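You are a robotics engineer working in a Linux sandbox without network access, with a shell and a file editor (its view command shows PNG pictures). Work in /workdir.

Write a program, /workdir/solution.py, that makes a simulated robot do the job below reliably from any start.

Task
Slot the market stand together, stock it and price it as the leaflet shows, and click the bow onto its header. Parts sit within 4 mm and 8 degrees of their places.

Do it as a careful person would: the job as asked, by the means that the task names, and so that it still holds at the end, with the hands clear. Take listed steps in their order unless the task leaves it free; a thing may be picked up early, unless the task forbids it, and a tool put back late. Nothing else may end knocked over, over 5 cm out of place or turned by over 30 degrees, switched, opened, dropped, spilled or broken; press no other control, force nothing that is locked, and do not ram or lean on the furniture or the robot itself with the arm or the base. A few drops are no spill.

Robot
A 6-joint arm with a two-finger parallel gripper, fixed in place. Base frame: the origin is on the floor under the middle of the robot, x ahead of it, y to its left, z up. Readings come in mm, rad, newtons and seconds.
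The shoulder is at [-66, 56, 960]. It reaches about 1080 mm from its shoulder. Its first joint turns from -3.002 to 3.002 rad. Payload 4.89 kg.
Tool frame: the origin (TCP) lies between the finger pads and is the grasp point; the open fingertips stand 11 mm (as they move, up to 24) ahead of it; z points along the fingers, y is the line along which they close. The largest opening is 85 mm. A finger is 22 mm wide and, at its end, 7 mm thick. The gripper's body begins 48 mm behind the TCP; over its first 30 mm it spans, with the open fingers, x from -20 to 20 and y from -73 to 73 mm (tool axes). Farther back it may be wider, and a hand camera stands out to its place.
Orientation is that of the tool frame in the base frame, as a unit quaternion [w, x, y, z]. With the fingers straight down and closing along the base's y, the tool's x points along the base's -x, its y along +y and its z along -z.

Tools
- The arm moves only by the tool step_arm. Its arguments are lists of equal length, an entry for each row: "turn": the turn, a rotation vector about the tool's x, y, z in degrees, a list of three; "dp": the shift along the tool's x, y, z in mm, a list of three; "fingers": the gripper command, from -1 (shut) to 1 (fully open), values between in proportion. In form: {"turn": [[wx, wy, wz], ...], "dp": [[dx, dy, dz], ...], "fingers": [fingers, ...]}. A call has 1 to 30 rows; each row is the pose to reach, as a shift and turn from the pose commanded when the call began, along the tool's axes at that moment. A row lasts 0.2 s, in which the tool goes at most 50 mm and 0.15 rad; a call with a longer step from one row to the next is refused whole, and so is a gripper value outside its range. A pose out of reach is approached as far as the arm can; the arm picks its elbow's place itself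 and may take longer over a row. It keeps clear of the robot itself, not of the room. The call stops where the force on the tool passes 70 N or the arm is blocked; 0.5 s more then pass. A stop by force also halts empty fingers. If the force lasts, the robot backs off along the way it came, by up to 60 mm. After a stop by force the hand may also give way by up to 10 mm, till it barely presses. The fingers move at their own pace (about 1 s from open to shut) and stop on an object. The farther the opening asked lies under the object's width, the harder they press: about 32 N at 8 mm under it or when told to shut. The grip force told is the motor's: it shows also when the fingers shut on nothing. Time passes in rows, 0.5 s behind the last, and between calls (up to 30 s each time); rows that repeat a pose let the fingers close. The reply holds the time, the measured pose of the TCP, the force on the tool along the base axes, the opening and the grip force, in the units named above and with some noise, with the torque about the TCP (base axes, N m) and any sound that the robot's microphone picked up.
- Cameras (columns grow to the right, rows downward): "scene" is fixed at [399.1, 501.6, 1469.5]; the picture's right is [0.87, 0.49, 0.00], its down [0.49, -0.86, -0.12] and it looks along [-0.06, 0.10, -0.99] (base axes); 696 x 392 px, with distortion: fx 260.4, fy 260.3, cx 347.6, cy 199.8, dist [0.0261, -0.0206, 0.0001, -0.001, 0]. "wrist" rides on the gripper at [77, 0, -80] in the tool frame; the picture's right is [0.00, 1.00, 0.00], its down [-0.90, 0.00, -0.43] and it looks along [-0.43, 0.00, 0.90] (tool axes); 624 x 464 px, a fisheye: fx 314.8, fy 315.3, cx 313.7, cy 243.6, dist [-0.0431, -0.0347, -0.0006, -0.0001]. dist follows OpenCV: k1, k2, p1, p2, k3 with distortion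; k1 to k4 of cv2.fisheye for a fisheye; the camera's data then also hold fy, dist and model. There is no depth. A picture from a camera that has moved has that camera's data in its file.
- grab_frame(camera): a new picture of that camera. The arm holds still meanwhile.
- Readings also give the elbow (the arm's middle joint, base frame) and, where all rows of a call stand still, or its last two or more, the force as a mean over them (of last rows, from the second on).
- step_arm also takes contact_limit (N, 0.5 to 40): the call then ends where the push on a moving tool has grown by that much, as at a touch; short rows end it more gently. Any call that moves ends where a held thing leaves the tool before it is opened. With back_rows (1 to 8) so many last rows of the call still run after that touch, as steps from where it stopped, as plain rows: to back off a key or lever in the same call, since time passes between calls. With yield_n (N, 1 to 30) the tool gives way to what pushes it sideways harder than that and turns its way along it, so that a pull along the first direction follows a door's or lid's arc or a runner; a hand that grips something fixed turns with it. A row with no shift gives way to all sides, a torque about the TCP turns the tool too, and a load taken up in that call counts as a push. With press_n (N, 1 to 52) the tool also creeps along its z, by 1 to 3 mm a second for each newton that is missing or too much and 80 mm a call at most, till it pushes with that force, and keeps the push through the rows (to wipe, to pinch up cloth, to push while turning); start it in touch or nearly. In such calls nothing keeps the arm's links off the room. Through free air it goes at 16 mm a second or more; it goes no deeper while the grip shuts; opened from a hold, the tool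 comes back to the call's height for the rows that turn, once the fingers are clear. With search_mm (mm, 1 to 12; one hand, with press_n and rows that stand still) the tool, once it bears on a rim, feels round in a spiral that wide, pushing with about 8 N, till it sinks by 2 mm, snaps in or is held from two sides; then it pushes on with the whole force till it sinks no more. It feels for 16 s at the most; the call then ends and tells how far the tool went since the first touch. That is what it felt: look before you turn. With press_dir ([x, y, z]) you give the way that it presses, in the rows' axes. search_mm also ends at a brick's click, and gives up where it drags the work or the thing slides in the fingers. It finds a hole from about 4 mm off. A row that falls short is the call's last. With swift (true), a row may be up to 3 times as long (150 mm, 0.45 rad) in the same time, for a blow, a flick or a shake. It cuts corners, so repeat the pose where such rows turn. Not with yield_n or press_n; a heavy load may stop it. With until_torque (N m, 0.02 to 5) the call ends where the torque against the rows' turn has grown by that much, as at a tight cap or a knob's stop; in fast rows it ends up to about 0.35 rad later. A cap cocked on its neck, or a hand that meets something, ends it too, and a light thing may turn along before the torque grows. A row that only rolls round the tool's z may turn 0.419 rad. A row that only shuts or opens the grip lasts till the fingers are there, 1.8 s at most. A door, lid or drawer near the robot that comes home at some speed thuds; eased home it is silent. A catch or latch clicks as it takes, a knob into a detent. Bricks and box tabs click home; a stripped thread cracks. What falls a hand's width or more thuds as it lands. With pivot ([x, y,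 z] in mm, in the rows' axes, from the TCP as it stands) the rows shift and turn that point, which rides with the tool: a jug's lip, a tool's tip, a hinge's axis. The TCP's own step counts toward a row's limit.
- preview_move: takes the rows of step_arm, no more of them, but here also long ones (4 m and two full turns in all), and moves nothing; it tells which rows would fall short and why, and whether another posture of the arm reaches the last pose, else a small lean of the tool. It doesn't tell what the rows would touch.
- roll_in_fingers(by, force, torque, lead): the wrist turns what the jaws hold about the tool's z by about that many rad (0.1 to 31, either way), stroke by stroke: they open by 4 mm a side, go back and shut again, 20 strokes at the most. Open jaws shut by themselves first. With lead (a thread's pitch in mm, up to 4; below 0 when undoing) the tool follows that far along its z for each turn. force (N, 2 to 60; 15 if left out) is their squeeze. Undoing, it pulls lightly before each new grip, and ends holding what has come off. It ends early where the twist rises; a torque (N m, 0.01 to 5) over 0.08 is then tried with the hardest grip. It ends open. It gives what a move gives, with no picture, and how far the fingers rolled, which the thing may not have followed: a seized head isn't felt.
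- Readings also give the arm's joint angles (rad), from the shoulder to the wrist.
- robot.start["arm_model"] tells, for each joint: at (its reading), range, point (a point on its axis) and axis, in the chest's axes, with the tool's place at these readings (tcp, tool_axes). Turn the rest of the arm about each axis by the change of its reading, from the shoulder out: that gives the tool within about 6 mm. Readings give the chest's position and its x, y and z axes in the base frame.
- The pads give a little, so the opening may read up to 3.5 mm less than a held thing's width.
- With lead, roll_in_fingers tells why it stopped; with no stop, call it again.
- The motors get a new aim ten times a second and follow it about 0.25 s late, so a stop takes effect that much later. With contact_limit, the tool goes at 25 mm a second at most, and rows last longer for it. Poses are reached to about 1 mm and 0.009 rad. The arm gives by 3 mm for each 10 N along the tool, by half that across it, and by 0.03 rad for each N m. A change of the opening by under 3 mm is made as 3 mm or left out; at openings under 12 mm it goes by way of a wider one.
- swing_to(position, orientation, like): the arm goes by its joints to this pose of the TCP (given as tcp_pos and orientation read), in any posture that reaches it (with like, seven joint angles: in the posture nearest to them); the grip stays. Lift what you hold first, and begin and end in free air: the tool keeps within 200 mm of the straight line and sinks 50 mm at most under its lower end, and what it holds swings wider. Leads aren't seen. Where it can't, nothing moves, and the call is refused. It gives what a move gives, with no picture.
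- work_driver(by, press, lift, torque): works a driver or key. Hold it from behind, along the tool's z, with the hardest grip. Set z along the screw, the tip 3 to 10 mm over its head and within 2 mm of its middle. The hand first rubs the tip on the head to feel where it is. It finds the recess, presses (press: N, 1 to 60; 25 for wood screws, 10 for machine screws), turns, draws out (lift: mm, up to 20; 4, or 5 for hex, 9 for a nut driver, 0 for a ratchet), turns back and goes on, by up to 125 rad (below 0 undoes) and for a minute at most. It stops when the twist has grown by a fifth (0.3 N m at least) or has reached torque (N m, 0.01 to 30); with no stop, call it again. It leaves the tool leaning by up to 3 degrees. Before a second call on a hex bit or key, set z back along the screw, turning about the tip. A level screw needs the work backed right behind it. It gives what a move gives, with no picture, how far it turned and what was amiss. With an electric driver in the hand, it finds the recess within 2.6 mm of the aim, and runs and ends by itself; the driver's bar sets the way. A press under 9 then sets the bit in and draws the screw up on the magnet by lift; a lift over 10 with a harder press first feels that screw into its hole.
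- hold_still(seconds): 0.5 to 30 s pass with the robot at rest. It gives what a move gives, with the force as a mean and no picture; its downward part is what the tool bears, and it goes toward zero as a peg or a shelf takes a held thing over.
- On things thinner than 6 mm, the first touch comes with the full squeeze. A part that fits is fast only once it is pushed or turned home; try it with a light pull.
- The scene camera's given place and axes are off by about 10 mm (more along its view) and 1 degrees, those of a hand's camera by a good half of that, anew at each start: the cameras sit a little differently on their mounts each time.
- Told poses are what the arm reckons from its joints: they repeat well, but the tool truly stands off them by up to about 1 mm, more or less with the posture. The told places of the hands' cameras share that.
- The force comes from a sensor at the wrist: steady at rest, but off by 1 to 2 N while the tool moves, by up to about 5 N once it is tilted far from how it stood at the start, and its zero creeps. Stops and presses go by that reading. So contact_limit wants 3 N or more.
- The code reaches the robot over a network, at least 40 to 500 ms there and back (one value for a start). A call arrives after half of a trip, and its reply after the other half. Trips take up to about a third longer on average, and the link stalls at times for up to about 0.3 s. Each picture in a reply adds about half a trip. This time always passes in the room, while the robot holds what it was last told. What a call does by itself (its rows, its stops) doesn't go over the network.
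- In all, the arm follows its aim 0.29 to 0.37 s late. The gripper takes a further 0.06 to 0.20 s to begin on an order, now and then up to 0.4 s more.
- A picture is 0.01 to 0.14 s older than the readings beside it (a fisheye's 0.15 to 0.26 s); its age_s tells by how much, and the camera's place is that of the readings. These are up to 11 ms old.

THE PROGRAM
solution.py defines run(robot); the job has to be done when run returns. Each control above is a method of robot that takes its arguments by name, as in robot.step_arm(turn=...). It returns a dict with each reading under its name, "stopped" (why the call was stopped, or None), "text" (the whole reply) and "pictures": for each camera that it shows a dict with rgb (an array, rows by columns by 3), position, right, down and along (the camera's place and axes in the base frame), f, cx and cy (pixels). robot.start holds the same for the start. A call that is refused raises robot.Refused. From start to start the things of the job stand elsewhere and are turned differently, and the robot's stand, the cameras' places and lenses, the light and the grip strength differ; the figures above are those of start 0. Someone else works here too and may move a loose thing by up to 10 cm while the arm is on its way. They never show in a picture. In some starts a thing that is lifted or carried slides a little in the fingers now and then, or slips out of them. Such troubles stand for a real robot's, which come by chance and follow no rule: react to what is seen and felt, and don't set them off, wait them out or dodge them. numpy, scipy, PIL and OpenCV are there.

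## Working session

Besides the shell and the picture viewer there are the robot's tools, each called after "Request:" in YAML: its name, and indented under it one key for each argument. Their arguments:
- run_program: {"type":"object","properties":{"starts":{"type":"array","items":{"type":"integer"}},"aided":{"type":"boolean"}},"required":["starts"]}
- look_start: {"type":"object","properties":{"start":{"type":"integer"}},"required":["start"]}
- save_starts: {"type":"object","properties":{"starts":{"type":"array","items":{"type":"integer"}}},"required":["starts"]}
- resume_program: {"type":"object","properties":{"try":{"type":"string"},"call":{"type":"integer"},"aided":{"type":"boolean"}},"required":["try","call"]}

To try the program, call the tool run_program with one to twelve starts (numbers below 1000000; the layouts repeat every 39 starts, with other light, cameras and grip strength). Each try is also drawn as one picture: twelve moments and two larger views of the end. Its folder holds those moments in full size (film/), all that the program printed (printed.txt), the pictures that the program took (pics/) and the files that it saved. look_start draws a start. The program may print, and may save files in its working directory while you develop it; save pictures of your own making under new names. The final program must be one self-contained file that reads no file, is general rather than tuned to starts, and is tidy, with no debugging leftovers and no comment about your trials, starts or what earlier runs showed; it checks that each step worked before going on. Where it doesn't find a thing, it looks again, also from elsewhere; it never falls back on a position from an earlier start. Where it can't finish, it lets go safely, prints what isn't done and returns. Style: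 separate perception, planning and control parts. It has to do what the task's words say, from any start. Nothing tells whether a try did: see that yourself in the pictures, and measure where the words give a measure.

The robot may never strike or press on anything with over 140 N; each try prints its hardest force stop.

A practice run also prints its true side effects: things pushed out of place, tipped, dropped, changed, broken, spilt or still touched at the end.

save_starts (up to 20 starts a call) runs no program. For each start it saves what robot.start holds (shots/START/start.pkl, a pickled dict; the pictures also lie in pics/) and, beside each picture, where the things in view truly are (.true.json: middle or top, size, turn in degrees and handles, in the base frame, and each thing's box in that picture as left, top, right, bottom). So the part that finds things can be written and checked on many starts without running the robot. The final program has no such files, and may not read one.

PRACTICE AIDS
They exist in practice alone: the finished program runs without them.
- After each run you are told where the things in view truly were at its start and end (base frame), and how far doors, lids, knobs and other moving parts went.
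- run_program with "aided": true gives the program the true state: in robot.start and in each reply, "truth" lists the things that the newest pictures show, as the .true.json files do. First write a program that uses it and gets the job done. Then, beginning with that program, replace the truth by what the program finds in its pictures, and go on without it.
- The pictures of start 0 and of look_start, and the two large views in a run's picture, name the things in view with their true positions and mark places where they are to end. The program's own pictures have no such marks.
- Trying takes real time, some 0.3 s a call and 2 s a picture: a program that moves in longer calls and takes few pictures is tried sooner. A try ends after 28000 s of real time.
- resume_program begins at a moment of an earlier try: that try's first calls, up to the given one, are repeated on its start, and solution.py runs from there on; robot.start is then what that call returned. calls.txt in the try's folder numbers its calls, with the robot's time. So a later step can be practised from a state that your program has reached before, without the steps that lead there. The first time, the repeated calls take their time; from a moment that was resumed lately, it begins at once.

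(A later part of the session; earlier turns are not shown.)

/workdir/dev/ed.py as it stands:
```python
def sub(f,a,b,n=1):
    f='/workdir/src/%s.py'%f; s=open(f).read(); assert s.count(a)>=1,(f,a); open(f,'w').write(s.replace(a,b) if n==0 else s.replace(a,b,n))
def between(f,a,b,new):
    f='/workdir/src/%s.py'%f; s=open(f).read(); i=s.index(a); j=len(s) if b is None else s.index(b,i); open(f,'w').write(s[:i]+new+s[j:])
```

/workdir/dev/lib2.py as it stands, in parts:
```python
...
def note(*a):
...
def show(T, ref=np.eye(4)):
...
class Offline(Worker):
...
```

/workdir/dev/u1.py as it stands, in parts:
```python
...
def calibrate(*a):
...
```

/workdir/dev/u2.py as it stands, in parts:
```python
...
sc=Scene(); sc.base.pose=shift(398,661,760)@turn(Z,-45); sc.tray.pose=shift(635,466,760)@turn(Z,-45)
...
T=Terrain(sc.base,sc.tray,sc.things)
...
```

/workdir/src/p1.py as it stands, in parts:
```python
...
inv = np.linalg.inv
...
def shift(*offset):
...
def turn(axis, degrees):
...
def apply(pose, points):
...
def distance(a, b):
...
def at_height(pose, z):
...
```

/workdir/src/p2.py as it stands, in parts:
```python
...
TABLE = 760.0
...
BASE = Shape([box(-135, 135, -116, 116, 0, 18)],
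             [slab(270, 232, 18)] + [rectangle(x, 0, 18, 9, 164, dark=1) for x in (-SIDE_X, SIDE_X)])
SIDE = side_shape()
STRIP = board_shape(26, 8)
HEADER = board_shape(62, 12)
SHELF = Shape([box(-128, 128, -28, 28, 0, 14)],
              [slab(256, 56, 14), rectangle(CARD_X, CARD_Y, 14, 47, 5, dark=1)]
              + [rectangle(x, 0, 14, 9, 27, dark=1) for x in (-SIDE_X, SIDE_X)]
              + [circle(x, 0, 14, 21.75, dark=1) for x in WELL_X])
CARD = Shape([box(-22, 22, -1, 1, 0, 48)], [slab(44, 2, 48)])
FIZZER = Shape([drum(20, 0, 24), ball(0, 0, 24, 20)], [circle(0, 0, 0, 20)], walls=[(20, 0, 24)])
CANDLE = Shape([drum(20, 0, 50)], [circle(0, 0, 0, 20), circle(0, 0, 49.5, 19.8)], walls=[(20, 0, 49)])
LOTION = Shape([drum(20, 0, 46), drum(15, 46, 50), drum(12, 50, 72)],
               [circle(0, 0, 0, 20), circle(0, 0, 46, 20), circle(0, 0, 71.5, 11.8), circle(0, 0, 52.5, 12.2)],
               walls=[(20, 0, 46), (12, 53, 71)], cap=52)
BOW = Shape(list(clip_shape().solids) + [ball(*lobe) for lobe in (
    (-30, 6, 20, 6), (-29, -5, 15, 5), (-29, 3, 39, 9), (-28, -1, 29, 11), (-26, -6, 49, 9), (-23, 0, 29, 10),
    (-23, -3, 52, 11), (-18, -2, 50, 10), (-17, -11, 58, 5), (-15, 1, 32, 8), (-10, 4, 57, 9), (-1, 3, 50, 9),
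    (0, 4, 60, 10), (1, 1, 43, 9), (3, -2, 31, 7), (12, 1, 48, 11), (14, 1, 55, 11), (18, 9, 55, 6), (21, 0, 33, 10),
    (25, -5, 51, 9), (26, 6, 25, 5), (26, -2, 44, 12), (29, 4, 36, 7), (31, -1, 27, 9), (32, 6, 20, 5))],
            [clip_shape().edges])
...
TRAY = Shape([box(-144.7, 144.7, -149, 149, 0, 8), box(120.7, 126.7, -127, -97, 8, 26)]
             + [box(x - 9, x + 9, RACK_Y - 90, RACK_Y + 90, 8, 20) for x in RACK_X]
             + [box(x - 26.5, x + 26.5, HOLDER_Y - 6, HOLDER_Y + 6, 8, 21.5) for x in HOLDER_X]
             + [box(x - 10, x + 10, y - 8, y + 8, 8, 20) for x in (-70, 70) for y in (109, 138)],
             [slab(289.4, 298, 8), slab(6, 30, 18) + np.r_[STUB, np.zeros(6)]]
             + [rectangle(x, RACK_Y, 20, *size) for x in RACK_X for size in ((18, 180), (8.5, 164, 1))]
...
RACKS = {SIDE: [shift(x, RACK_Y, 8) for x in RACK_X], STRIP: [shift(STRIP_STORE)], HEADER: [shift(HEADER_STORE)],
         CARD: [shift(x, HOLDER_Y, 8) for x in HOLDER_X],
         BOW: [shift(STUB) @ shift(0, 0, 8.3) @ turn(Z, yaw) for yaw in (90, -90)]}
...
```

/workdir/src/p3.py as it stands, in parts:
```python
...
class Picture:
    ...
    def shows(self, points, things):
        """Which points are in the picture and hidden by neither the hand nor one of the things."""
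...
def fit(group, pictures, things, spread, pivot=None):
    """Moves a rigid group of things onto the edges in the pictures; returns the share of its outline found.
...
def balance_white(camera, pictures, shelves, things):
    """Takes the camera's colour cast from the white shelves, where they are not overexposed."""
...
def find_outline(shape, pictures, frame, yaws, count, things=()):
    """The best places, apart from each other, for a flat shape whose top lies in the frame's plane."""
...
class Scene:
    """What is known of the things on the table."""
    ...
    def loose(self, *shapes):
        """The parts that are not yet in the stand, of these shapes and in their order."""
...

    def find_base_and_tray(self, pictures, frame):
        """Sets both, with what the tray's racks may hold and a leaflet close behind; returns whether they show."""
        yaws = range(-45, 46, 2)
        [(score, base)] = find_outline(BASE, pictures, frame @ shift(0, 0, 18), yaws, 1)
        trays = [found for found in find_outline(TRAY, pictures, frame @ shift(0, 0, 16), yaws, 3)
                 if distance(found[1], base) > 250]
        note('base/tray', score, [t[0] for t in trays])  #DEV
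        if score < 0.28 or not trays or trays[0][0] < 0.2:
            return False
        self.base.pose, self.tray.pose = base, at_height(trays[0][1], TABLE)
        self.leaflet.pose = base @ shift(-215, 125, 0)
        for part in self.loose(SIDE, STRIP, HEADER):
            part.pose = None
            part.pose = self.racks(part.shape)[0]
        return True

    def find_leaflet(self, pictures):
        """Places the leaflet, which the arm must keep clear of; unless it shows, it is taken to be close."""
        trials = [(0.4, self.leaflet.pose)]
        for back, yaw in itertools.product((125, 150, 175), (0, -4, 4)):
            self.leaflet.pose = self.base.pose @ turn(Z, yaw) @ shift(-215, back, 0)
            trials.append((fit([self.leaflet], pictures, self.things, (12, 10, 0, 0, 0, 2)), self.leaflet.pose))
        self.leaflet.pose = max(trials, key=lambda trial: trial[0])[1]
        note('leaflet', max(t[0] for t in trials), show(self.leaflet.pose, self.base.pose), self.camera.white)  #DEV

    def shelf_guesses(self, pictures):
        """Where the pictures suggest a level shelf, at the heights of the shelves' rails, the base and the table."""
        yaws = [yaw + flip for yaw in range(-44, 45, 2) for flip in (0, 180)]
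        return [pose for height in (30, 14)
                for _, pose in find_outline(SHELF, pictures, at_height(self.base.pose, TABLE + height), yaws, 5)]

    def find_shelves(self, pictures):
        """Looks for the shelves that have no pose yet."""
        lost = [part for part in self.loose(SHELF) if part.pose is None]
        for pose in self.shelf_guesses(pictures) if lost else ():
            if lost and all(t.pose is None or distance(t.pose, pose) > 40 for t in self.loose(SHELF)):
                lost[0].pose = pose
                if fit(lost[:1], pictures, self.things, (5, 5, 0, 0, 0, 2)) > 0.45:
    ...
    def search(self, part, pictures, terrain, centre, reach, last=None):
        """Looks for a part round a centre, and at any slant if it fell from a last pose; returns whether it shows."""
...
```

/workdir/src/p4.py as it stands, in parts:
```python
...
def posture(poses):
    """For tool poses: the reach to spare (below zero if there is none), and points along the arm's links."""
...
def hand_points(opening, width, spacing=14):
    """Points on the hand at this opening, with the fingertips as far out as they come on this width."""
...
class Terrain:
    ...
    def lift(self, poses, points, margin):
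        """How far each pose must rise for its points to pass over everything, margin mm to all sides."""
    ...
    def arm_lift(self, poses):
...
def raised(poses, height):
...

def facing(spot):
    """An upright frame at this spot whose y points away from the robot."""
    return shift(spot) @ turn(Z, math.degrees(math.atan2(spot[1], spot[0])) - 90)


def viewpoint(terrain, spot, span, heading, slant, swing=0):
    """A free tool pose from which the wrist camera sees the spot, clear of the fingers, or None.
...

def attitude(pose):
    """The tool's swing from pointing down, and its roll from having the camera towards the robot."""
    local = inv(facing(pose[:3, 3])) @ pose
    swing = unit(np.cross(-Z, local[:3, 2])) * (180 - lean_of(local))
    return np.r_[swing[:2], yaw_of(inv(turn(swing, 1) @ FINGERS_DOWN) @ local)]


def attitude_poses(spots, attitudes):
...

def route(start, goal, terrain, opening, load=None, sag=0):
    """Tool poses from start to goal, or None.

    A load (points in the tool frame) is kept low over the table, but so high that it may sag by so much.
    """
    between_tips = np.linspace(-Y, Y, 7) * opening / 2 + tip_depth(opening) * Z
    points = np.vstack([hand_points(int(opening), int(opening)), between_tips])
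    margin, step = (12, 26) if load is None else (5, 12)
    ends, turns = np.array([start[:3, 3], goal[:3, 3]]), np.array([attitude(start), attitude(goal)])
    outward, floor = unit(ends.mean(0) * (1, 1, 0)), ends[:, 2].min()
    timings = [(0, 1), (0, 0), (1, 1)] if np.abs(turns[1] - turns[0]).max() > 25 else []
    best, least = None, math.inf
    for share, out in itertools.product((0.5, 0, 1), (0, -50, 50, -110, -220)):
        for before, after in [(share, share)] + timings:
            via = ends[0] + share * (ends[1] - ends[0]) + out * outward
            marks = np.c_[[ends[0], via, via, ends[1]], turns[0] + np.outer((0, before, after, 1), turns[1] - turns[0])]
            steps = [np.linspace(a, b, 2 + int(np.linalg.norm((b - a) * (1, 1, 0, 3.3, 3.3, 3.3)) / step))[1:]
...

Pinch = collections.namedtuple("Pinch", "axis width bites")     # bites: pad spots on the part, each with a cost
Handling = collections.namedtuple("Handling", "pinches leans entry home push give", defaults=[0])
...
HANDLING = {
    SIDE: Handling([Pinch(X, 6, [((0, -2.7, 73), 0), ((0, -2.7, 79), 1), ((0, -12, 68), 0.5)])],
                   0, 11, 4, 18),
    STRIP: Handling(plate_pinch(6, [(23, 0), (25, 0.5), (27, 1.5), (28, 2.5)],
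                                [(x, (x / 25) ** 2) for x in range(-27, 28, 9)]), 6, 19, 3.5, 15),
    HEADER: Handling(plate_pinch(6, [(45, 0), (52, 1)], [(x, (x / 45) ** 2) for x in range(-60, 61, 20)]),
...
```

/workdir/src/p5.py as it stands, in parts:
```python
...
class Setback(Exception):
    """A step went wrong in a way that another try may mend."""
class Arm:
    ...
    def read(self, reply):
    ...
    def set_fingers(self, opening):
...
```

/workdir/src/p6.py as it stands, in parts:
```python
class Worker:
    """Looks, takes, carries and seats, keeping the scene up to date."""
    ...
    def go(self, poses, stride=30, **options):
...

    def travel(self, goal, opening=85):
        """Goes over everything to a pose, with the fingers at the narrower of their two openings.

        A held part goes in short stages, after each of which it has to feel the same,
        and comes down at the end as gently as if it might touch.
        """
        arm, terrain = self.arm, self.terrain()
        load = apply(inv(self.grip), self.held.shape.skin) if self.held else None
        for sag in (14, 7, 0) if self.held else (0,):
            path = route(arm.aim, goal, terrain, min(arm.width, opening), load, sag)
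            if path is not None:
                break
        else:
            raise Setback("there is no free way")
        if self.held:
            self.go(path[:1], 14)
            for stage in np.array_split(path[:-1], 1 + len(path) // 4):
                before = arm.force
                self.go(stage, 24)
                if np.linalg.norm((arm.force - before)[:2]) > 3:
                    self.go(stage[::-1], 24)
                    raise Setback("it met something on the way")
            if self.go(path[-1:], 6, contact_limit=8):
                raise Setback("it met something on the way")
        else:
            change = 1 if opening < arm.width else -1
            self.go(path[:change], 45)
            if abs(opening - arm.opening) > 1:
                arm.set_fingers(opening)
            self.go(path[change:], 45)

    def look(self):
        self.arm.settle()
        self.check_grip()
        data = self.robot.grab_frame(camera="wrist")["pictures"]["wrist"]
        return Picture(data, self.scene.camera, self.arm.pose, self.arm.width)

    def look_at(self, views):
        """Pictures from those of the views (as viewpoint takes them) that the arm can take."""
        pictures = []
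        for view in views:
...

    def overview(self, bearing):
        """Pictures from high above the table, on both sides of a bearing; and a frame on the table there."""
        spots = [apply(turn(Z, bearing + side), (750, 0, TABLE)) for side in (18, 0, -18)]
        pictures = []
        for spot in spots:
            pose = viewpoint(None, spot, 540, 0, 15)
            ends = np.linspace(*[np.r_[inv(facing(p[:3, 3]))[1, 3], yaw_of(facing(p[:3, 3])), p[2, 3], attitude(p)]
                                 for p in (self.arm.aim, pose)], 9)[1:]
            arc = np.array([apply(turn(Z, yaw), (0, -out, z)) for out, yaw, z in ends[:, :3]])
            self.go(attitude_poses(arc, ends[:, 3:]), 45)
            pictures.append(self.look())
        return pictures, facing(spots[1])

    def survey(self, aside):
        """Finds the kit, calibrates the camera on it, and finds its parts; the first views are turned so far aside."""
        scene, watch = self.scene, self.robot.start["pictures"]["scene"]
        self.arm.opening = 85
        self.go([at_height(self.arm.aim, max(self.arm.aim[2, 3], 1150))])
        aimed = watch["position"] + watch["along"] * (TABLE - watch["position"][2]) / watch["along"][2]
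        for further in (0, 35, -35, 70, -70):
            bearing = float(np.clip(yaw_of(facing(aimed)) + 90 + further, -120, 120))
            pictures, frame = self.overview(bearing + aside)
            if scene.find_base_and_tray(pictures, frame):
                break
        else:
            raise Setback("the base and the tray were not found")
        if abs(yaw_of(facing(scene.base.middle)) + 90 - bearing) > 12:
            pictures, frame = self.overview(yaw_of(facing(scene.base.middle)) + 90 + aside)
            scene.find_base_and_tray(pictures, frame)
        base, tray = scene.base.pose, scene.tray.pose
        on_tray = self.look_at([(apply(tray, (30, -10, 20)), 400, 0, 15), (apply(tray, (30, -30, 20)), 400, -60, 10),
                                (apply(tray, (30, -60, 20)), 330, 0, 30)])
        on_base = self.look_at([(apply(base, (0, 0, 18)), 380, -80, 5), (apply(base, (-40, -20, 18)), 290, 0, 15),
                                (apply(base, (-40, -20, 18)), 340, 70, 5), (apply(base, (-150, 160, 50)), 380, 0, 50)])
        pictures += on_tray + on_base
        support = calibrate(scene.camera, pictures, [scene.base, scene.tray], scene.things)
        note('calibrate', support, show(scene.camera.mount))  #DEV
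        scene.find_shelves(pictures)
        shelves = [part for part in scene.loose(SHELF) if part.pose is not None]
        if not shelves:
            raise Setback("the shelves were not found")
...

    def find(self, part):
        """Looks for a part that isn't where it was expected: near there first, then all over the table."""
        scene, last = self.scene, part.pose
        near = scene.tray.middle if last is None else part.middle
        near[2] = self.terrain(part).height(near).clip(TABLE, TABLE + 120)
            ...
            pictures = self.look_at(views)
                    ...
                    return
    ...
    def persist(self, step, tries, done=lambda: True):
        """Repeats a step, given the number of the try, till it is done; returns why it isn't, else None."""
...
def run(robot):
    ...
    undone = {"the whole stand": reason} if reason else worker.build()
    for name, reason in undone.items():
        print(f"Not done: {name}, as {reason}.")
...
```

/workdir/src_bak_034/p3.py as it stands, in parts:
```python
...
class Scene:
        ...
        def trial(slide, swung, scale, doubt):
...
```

```bash
cd /workdir && python3 - <<'EOF'
exec(open('/workdir/dev/ed.py').read())
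between('p3','    def find_base_and_tray','    def find_leaflet','''    def find_base_and_tray(self, pictures, frame):
        """Sets both roughly, with a leaflet close behind; returns whether they show."""
        yaws = range(-45, 46, 2)
        [(score, base)] = find_outline(BASE, pictures, frame @ shift(0, 0, 18), yaws, 1)
        trays = [found for found in find_outline(TRAY, pictures, frame @ shift(0, 0, 16), yaws, 3)
                 if distance(found[1], base) > 250]
        note('base/tray', score, [t[0] for t in trays])  #DEV
        if score < 0.28 or not trays or trays[0][0] < 0.18:
            return False
        self.base.pose, self.leaflet.pose = base, base @ shift(-215, 125, 0)
        self.set_tray(trays[0][1])
        return True

    def set_tray(self, pose):
        """Puts the tray on the table, with the boards that its racks may hold."""
        self.tray.pose, boards = at_height(pose, TABLE), self.loose(SIDE, STRIP, HEADER)
        for board, rack in zip(boards, RACKS[SIDE] + RACKS[STRIP] + RACKS[HEADER]):
            board.pose = self.tray.pose @ rack

    def find_tray(self, pictures):
        """Tries the tray where it is and at the best place for each of several turns; returns whether it shows."""
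        frame, trials = at_height(self.base.pose, TABLE + 16), []
        guesses = [pose for yaw in range(-18, 19, 6)
                   for _, pose in find_outline(TRAY, pictures, frame, (yaw - 2, yaw, yaw + 2), 2)
                   if distance(pose, self.base.pose) > 250]
        for pose in [self.tray.pose] + guesses:
            self.set_tray(pose)
            for spread in ((10, 10, 0, 0, 0, 2.5), (4, 4, 0, 0, 0, 2)):
                support = fit([self.tray], pictures, self.things, spread)
                self.set_tray(self.tray.pose)
            trials.append((support, self.tray.pose))
        support, pose = max(trials, key=lambda trial: trial[0])
        note('tray', '%.2f' % support, ' '.join('%.2f@%.0f' % (s, distance(p, pose)) for s, p in trials))  #DEV
        self.set_tray(pose)
        return support > 0.35

''')
sub('p4','''def attitude(pose):''','''def bearing_of(spot):
    return math.degrees(math.atan2(spot[1], spot[0]))


def table_spot(bearing):
    return apply(turn(Z, bearing), (750, 0, TABLE))


def lookout(bearing):
    """A tool pose high over the table at this bearing."""
    return viewpoint(None, table_spot(bearing), 540, 0, 15)


def attitude(pose):''')
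between('p6','    def overview(self, bearing):','    def find(self, part):','''    def overview(self, bearing):
        """Pictures from high above the table, on both sides of a bearing; and a frame on the table there."""
        pictures = []
        for side in (18, 0, -18):
            ends = np.linspace(*[np.r_[math.hypot(*p[:2, 3]), bearing_of(p[:3, 3]), p[2, 3], attitude(p)]
                                 for p in (self.arm.aim, lookout(bearing + side))], 9)[1:]
            arc = np.array([apply(turn(Z, yaw), (out, 0, z)) for out, yaw, z in ends[:, :3]])
            self.go(attitude_poses(arc, ends[:, 3:]), 45)
            pictures.append(self.look())
        return pictures, facing(table_spot(bearing))

    def stand_clear(self):
        """Takes the hand high above everything."""
        if self.scene.base.pose is None:
            self.arm.opening = 85
            self.go([at_height(self.arm.aim, max(self.arm.aim[2, 3], 1150))])
        else:
            self.travel(lookout(bearing_of(self.scene.base.middle)))

    def look_at_tray(self):
        return self.look_at([(apply(self.scene.tray.pose, (30, y, 20)), *view)
                             for y, *view in ((-10, 400, 0, 15), (-30, 400, -60, 10), (-60, 330, 0, 30))])

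    def survey(self, aside):
        """Finds the kit, calibrates the camera on it, and finds its parts; the first views are turned so far aside."""
        self.stand_clear()
        self.scene = scene = Scene()
        watch = self.robot.start["pictures"]["scene"]
        aimed = watch["position"] + watch["along"] * (TABLE - watch["position"][2]) / watch["along"][2]
        for further in (0, 35, -35, 70, -70):
            bearing = float(np.clip(bearing_of(aimed) + further, -120, 120))
            pictures, frame = self.overview(bearing + aside)
            if scene.find_base_and_tray(pictures, frame):
                break
        else:
            raise Setback("the base and the tray were not found")
        if abs(bearing_of(scene.base.middle) - bearing) > 12:
            pictures, frame = self.overview(bearing_of(scene.base.middle) + aside)
            scene.find_base_and_tray(pictures, frame)
        base, tray = scene.base.pose, scene.tray.pose
        on_tray = self.look_at_tray()
        on_base = self.look_at([(apply(base, (0, 0, 18)), 380, -80, 5), (apply(base, (-40, -20, 18)), 290, 0, 15),
                                (apply(base, (-40, -20, 18)), 340, 70, 5), (apply(base, (-150, 160, 50)), 380, 0, 50)])
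        support = calibrate(scene.camera, pictures + on_tray + on_base, [scene.base, scene.tray], scene.things)
        note('calibrate', support, show(scene.camera.mount))  #DEV
        scene.find_shelves(pictures + on_tray + on_base)
        shelves = [part for part in scene.loose(SHELF) if part.pose is not None]
        if not shelves:
            raise Setback("the shelves were not found")
        among = np.mean([shelf.middle for shelf in shelves], 0)
        on_shelves = self.look_at([(among, 330, 0, 15), (among, 330, 70, 10)])
        scene.find_shelves(on_base + on_shelves)
        shelves = [part for part in scene.loose(SHELF) if part.pose is not None]
        support = calibrate(scene.camera, on_tray + on_base + on_shelves, [scene.base] + shelves, scene.things)
        note('calibrate', support, show(scene.camera.mount), len(shelves))  #DEV
        if support < 0.55:
            raise Setback("the camera could not be calibrated")
        balance_white(scene.camera, on_base + on_shelves, shelves, scene.things)
        scene.find_leaflet(pictures + on_tray + on_base + on_shelves)
        if not scene.find_tray(on_tray) or distance(scene.tray.pose, tray) > 60:
            scene.find_tray(pictures + on_tray)
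            on_tray = self.look_at_tray()
            if not scene.find_tray(on_tray):
                raise Setback("the tray was not found")
        terrain = self.terrain(*scene.parts)
        for part in scene.loose(SIDE, HEADER, STRIP, CARD, BOW, CANDLE, FIZZER, LOTION):
            scene.search(part, on_tray + on_base * (part.shape is SIDE), terrain, scene.tray.middle, 260)
        for part in scene.parts:
            part.astray = part.pose is None
        self.tray_home = scene.tray.pose

''')
sub('p6','''        support = calibrate(scene.camera, pictures + on_tray + on_base, [scene.base, scene.tray], scene.things)
        note('calibrate', support, show(scene.camera.mount))  #DEV''','''        calibrate(scene.camera, pictures + on_tray + on_base, [scene.base, scene.tray], scene.things)
        note('calibrate', show(scene.camera.mount))  #DEV''')
sub('p6','''    for name, reason in undone.items():''','''    worker.persist(lambda _: worker.stand_clear(), 2)
    for name, reason in undone.items():''')
sub('p4','''def bearing_of(spot):
    return math.degrees(math.atan2(spot[1], spot[0]))


''','')
sub('p4','''def facing(spot):
    """An upright frame at this spot whose y points away from the robot."""
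    return shift(spot) @ turn(Z, math.degrees(math.atan2(spot[1], spot[0])) - 90)
''','''def bearing_of(spot):
    return math.degrees(math.atan2(spot[1], spot[0]))


def facing(spot):
    """An upright frame at this spot whose y points away from the robot."""
    return shift(spot) @ turn(Z, bearing_of(spot) - 90)
''')
sub('p4','''Pinch = collections''','''def plan_withdrawal(pose, terrain, opening):
    """Where open fingers that can't rise any more can slide to, off what is between them, to gain most reach."""
    ways = np.array([[pose @ shift(apply(turn(Y, slant), -far * Z)) for far in range(0, 61, 5)]
                     for slant in range(-90, 91, 10)])
    spare, touch = posture(ways)[0], terrain.lift(ways, hand_points(int(opening), int(opening), 5), 1).clip(0)
    free = (spare.min(1) > np.minimum(3, spare[:, 0] - 1)) & (touch.max(1) <= touch[:, 0])
    gain = free * (terrain.arm_lift(ways[:, -1]) < 0) * (spare[:, -1] + 0.7 * (ways[:, -1] - pose)[:, 2, 3])
    return ways[gain.argmax(), -1] if gain.max() > 0 else pose


Pinch = collections''')
between('p6','    def travel(self, goal, opening=85):','    def look(self):','''    def travel(self, goal, opening=85):
        """Takes the empty hand over everything to a pose, with the fingers at the narrower of their two openings."""
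        arm, terrain, narrower = self.arm, self.terrain(), min(self.arm.width, opening)
        path = route(arm.aim, goal, terrain, narrower)
        if path is None:
            note('SET withdrawal', posture(arm.aim)[0], posture(goal)[0])  #DEV
            self.go([plan_withdrawal(arm.aim, terrain, arm.width)], 6, contact_limit=5)
        for margin in (12, 7, 4):
            path = route(arm.aim, goal, terrain, narrower, margin) if path is None else path
        if path is None:
            raise Setback("there is no free way")
        change = 1 if opening < arm.width else -1
        self.go(path[:change], 45)
        if abs(opening - arm.opening) > 1:
            arm.set_fingers(opening)
        self.go(path[change:], 45)

    def carry(self, goal):
        """Takes the held part over everything to a tool pose.

        It goes in short stages, after each of which it has to feel the same,
        and comes down at the end as gently as if it might touch.
        """
        arm, terrain, load = self.arm, self.terrain(), apply(inv(self.grip), self.held.shape.skin)
        for sag in (14, 7, 0):
            path = route(arm.aim, goal, terrain, arm.width, 5, load, sag)
            if path is not None:
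                break
        else:
            raise Setback("there is no free way")
        self.go(path[:1], 14)
        for stage in np.array_split(path[:-1], 1 + len(path) // 4):
            before = arm.force
            self.go(stage, 24)
            if np.linalg.norm((arm.force - before)[:2]) > 3:
                self.go(stage[::-1], 24)
                raise Setback("it met something on the way")
        if self.go(path[-1:], 6, contact_limit=8):
            raise Setback("it met something on the way")

''')
sub('p4','def route(start, goal, terrain, opening, load=None, sag=0):\n    """Tool poses from start to goal, or None.','def route(start, goal, terrain, opening, margin=12, load=None, sag=0):\n    """Tool poses from start to goal that keep a margin from everything, or None.')
sub('p4','    margin, step = (12, 26) if load is None else (5, 12)\n','    step = 26 if load is None else 12\n')
EOF
grep -n "travel(\|look_at(\|round_up(" src/p6.py | cut -c1-140
```

```text
42:    def travel(self, goal, opening=85):
88:    def look_at(self, views):
95:                    self.travel(pose)
118:            self.travel(lookout(bearing_of(self.scene.base.middle)))
121:        return self.look_at([(apply(self.scene.tray.pose, (30, y, 20)), *view)
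142:        on_base = self.look_at([(apply(base, (0, 0, 18)), 380, -80, 5), (apply(base, (-40, -20, 18)), 290, 0, 15),
151:        on_shelves = self.look_at([(among, 330, 0, 15), (among, 330, 70, 10)])
181:            pictures = self.look_at(views)
190:                pictures = self.look_at([(spot, span, 0, 5), (spot, span, 0, 10, -35), (spot, span, 0, 45),
195:    def round_up(self, wanted=()):
218:        self.travel(over(rise), plan.opening)
263:            self.travel(raised(way[0], 14), 22)
268:            self.travel(astride(edge, 1, 50, 48), 48)
329:            self.travel(raised(goal, HANDLING[part.shape].entry + 8))
442:        pictures = self.look_at([(spot, 330, 0, 15), (spot, 330, -60, 10)])
451:        self.round_up([part])
463:        self.round_up(boards)
478:            self.round_up()
490:        self.travel(over if posture(over)[0] > 4 else raised(over, -10))
507:            pictures += self.look_at([(part.middle, span, *view) for view in views])
527:        self.travel(shift(25 * way_out(pose)) @ pose, 30)
549:        self.round_up(parts)
602:        pictures = self.look_at([(spot, 300, -50, 20), (spot, 300, 40, 30), (spot, 300, 0, 50)])
614:        self.round_up()
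```

```bash
cd /workdir && python3 - <<'EOF'
exec(open('/workdir/dev/ed.py').read())
sub('p6','self.travel(raised(goal, HANDLING[part.shape].entry + 8))','self.carry(raised(goal, HANDLING[part.shape].entry + 8))')
sub('p6','self.travel(over if posture(over)','self.carry(over if posture(over)')
EOF
cat >> dev/u2.py <<'EOF'
for dz in (0,20):
    h2=plan_withdrawal(raised(h,dz),T,85); print('withdraw',show(h2,sc.base.pose),posture(h2)[0])
    for v in [(spot, 300, -50, 20), (spot, 300, 40, 30), (spot, 300, 0, 50)]:
        g=viewpoint(T,*v); r=route(h2,g,T,85); r2=route(g,lookout(bearing_of(sc.base.middle)),T,85); print(None if r is None else len(r), None if r2 is None else len(r2))
print(show(lookout(bearing_of(sc.base.middle)),sc.base.pose), T.lift(lookout(bearing_of(sc.base.middle)),hand_points(85,85),60))
EOF
python3 dev/u2.py | tail -9
mkdir -p keep/surveys; for d in runs/062_*; do n=${d##*start}; mkdir -p keep/surveys/$n; for f in $(ls $d/pics | grep -E '^0[0-9][0-9]_' ); do cp $d/pics/$f keep/surveys/$n/; done; done
cat > dev/u3.py <<'EOF'
exec(open('/workdir/dev/lib2.py').read())
import os, io, contextlib
cv2.setNumThreads(1)
for D in sys.argv[1:]:
    if os.path.exists(D+'/p000.pkl'):
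        ds=[pickle.load(open(D+'/p%03d.pkl'%k,'rb'))['pictures']['wrist'] for k in range(19)]
    else: ds=[load(f) for f in sorted(glob.glob(D+'/*_wrist.png'))[1:]]
    n=0
    while ds[n]['position'][2]>1260: n+=1
    ds=ds[n-3:]
    b=bearing_of(ds[1]['position'])
    w=Offline(ds[:12]+ds[3:6],dict(position=np.r_[table_spot(b)[:2],1500],along=-Z))
    ov=w.overview; cache=[]
    def overview(x):
        if not cache: cache.append(ov(b))
        return list(cache[0][0]),cache[0][1]
    w.overview=overview
    out=io.StringIO(); t=time.time()
    with contextlib.redirect_stdout(out):
        try: w.survey(0); r='ok'
        except Setback as e: r=str(e)
    L=out.getvalue().split('\n'); tr=[l for l in L if l.startswith('tray')]
    info=[]
    for l in tr:
        c=[tuple(map(float,x.split('@'))) for x in l.split()[2:]]
        info.append('best %s first %s hits %d/%d rival %.2f'%(l.split()[1],c[0],sum(d<3 for s,d in c),len(c),max([s for s,d in c if d>6]+[0])))
    print(D.split('/')[-1],r,info,[p.name for p in w.scene.parts if p.pose is None],'%.0fs'%(time.time()-t),flush=True)
EOF
export OMP_NUM_THREADS=1 OPENBLAS_NUM_THREADS=1; ls -d keep/surveys/* | xargs -P2 -n6 python3 dev/u3.py 2>&1 | cut -c1-220
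```

```text
withdraw [  0.1  47.9 327.8] [-126.5  125.3    2.5] 56.777451603281634
9 10
11 9
11 8
withdraw [  0.1  47.9 347.8] [-126.5  125.3    2.5] 46.96606707944329
9 10
11 9
11 8
[ 20.5 -82.5 441. ] [ 141.6 -110.7    0.6] -233.35794687064322
200031 ok ['best 0.52 first (0.52, 0.0) hits 4/11 rival 0.25'] [] 19s
200277 ok ['best 0.46 first (0.24, 26.0) hits 2/12 rival 0.28'] [] 19s
200317 ok ['best 0.49 first (0.49, 0.0) hits 4/15 rival 0.31'] [] 19s
200071 ok ['best 0.58 first (0.58, 0.0) hits 4/15 rival 0.29'] [] 20s
200358 ok ['best 0.54 first (0.54, 0.0) hits 4/14 rival 0.28'] [] 19s
200111 ok ['best 0.49 first (0.24, 26.0) hits 3/13 rival 0.26'] [] 19s
200398 ok ['best 0.47 first (0.47, 0.0) hits 4/11 rival 0.24'] [] 19s
200151 ok ['best 0.47 first (0.47, 0.0) hits 3/15 rival 0.30'] [] 19s
200191 ok ['best 0.50 first (0.5, 0.0) hits 4/15 rival 0.28'] [] 18s
200440 ok ['best 0.63 first (0.6, 0.0) hits 5/15 rival 0.35'] [] 19s
200232 ok ['best 0.56 first (0.55, 0.0) hits 4/13 rival 0.27'] [] 18s
200482 ok ['best 0.55 first (0.55, 0.0) hits 4/10 rival 0.29'] [] 17s
```

```bash
cd /workdir && python3 dev/filmends.py 062; export OMP_NUM_THREADS=1 OPENBLAS_NUM_THREADS=1; ls -d runs/040_* runs/044_* runs/045_* runs/054_* runs/060_* | while read d; do [ -f $d/p018.pkl ] && echo $d; done | timeout 570 xargs -P2 -n5 python3 dev/u3.py > /tmp/u3.txt 2>&1; wc -l < /tmp/u3.txt; grep -c " ok " /tmp/u3.txt; grep -v "\[\] " /tmp/u3.txt | cut -c1-200; sort -k4 /tmp/u3.txt | head -6 | cut -c1-200; grep -E "hits [01]/" /tmp/u3.txt | cut -c1-200
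```

```text
60
60
060_start7316 ok ['best 0.53 first (0.49, 0.0) hits 4/15 rival 0.27'] ['yellow card'] 21s
054_start6278 ok ['best 0.46 first (0.46, 0.0) hits 4/15 rival 0.27'] [] 17s
040_start4166 ok ['best 0.49 first (0.49, 0.0) hits 3/15 rival 0.35'] [] 19s
044_start5126 ok ['best 0.50 first (0.3, 42.0) hits 2/10 rival 0.30'] [] 18s
040_start4040 ok ['best 0.50 first (0.49, 0.0) hits 3/15 rival 0.32'] [] 20s
040_start3957 ok ['best 0.50 first (0.5, 0.0) hits 4/13 rival 0.30'] [] 19s
040_start4126 ok ['best 0.50 first (0.5, 0.0) hits 4/15 rival 0.23'] [] 19s
```

View /tmp/062_wrist_ends.png

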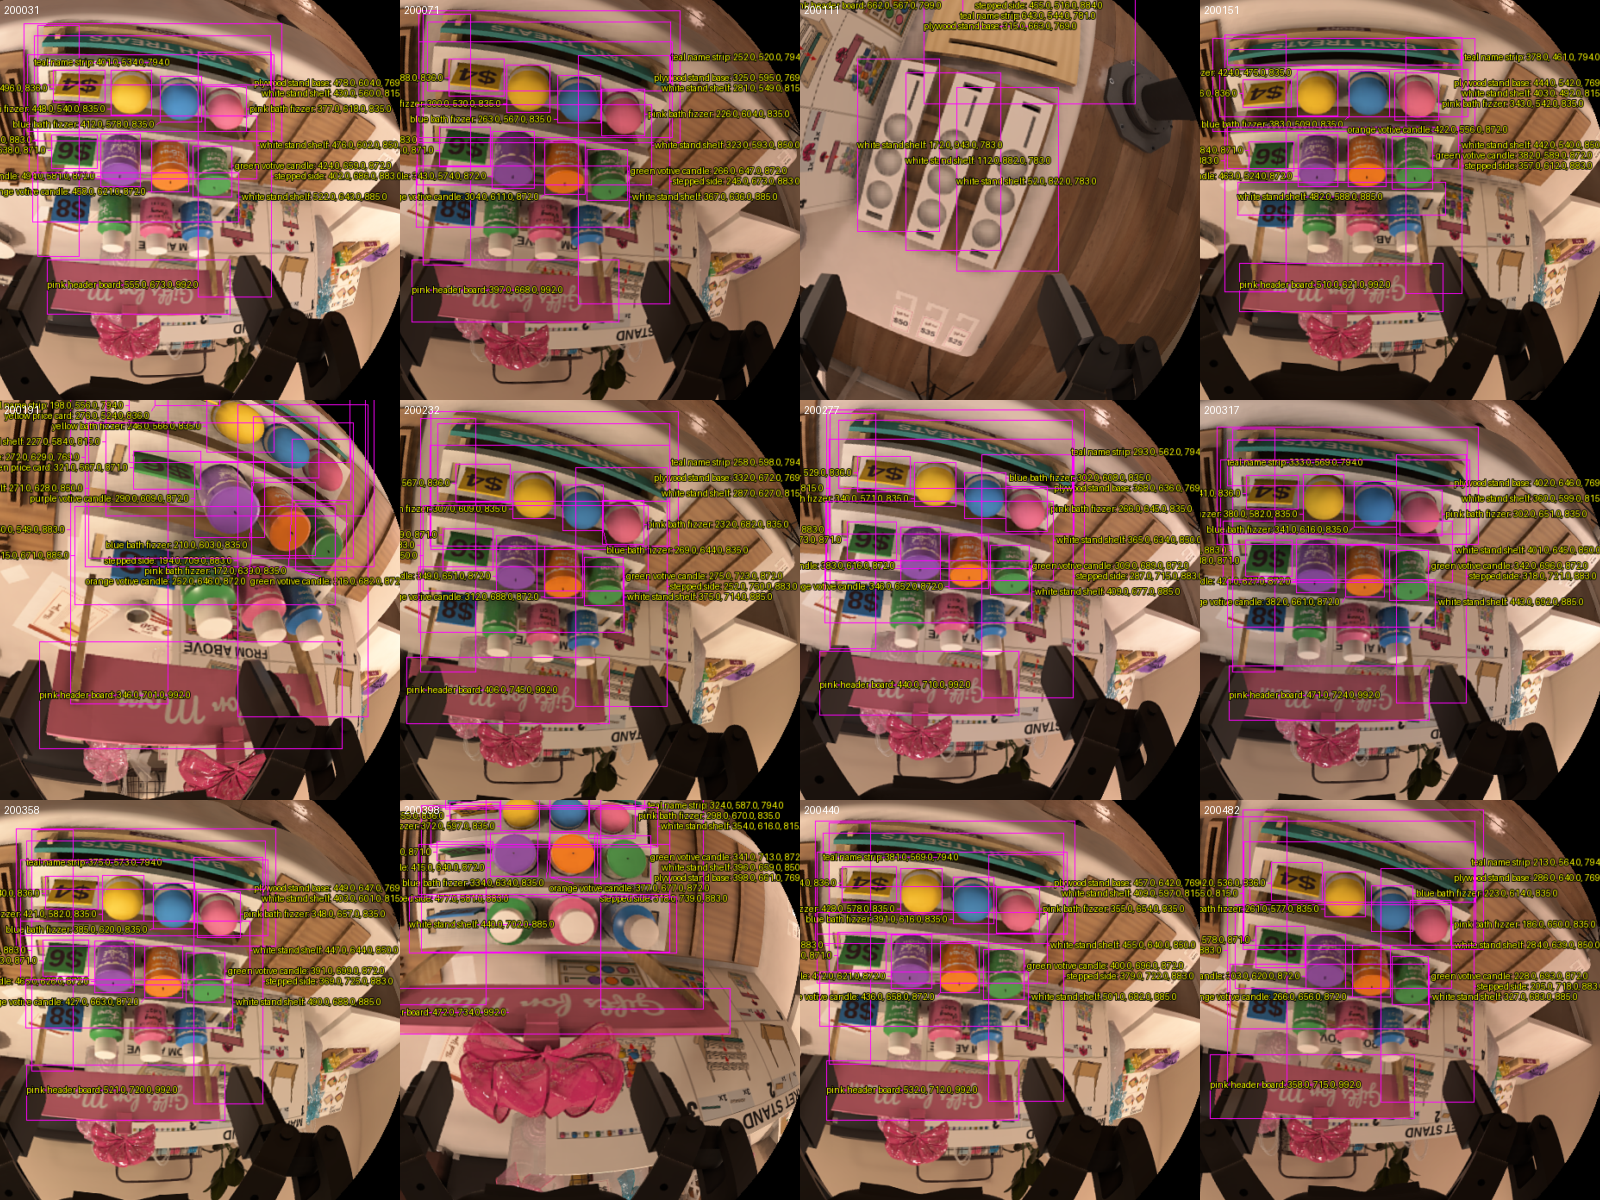

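```bash
cd /workdir && cat > dev/x_retry.py <<'EOF'

_survey0 = Worker.survey
def _survey_twice(w, aside):
    _survey0(w, aside)
    if aside == 0 and w.robot.random.random() < 0.35:
        raise Setback("TEST of the survey's second try")
Worker.survey = _survey_twice
EOF
bash dev/mk.sh dev/x_retry.py && rm -rf keep/200398_pics/[1-8]* && echo built
```

```text
built
```

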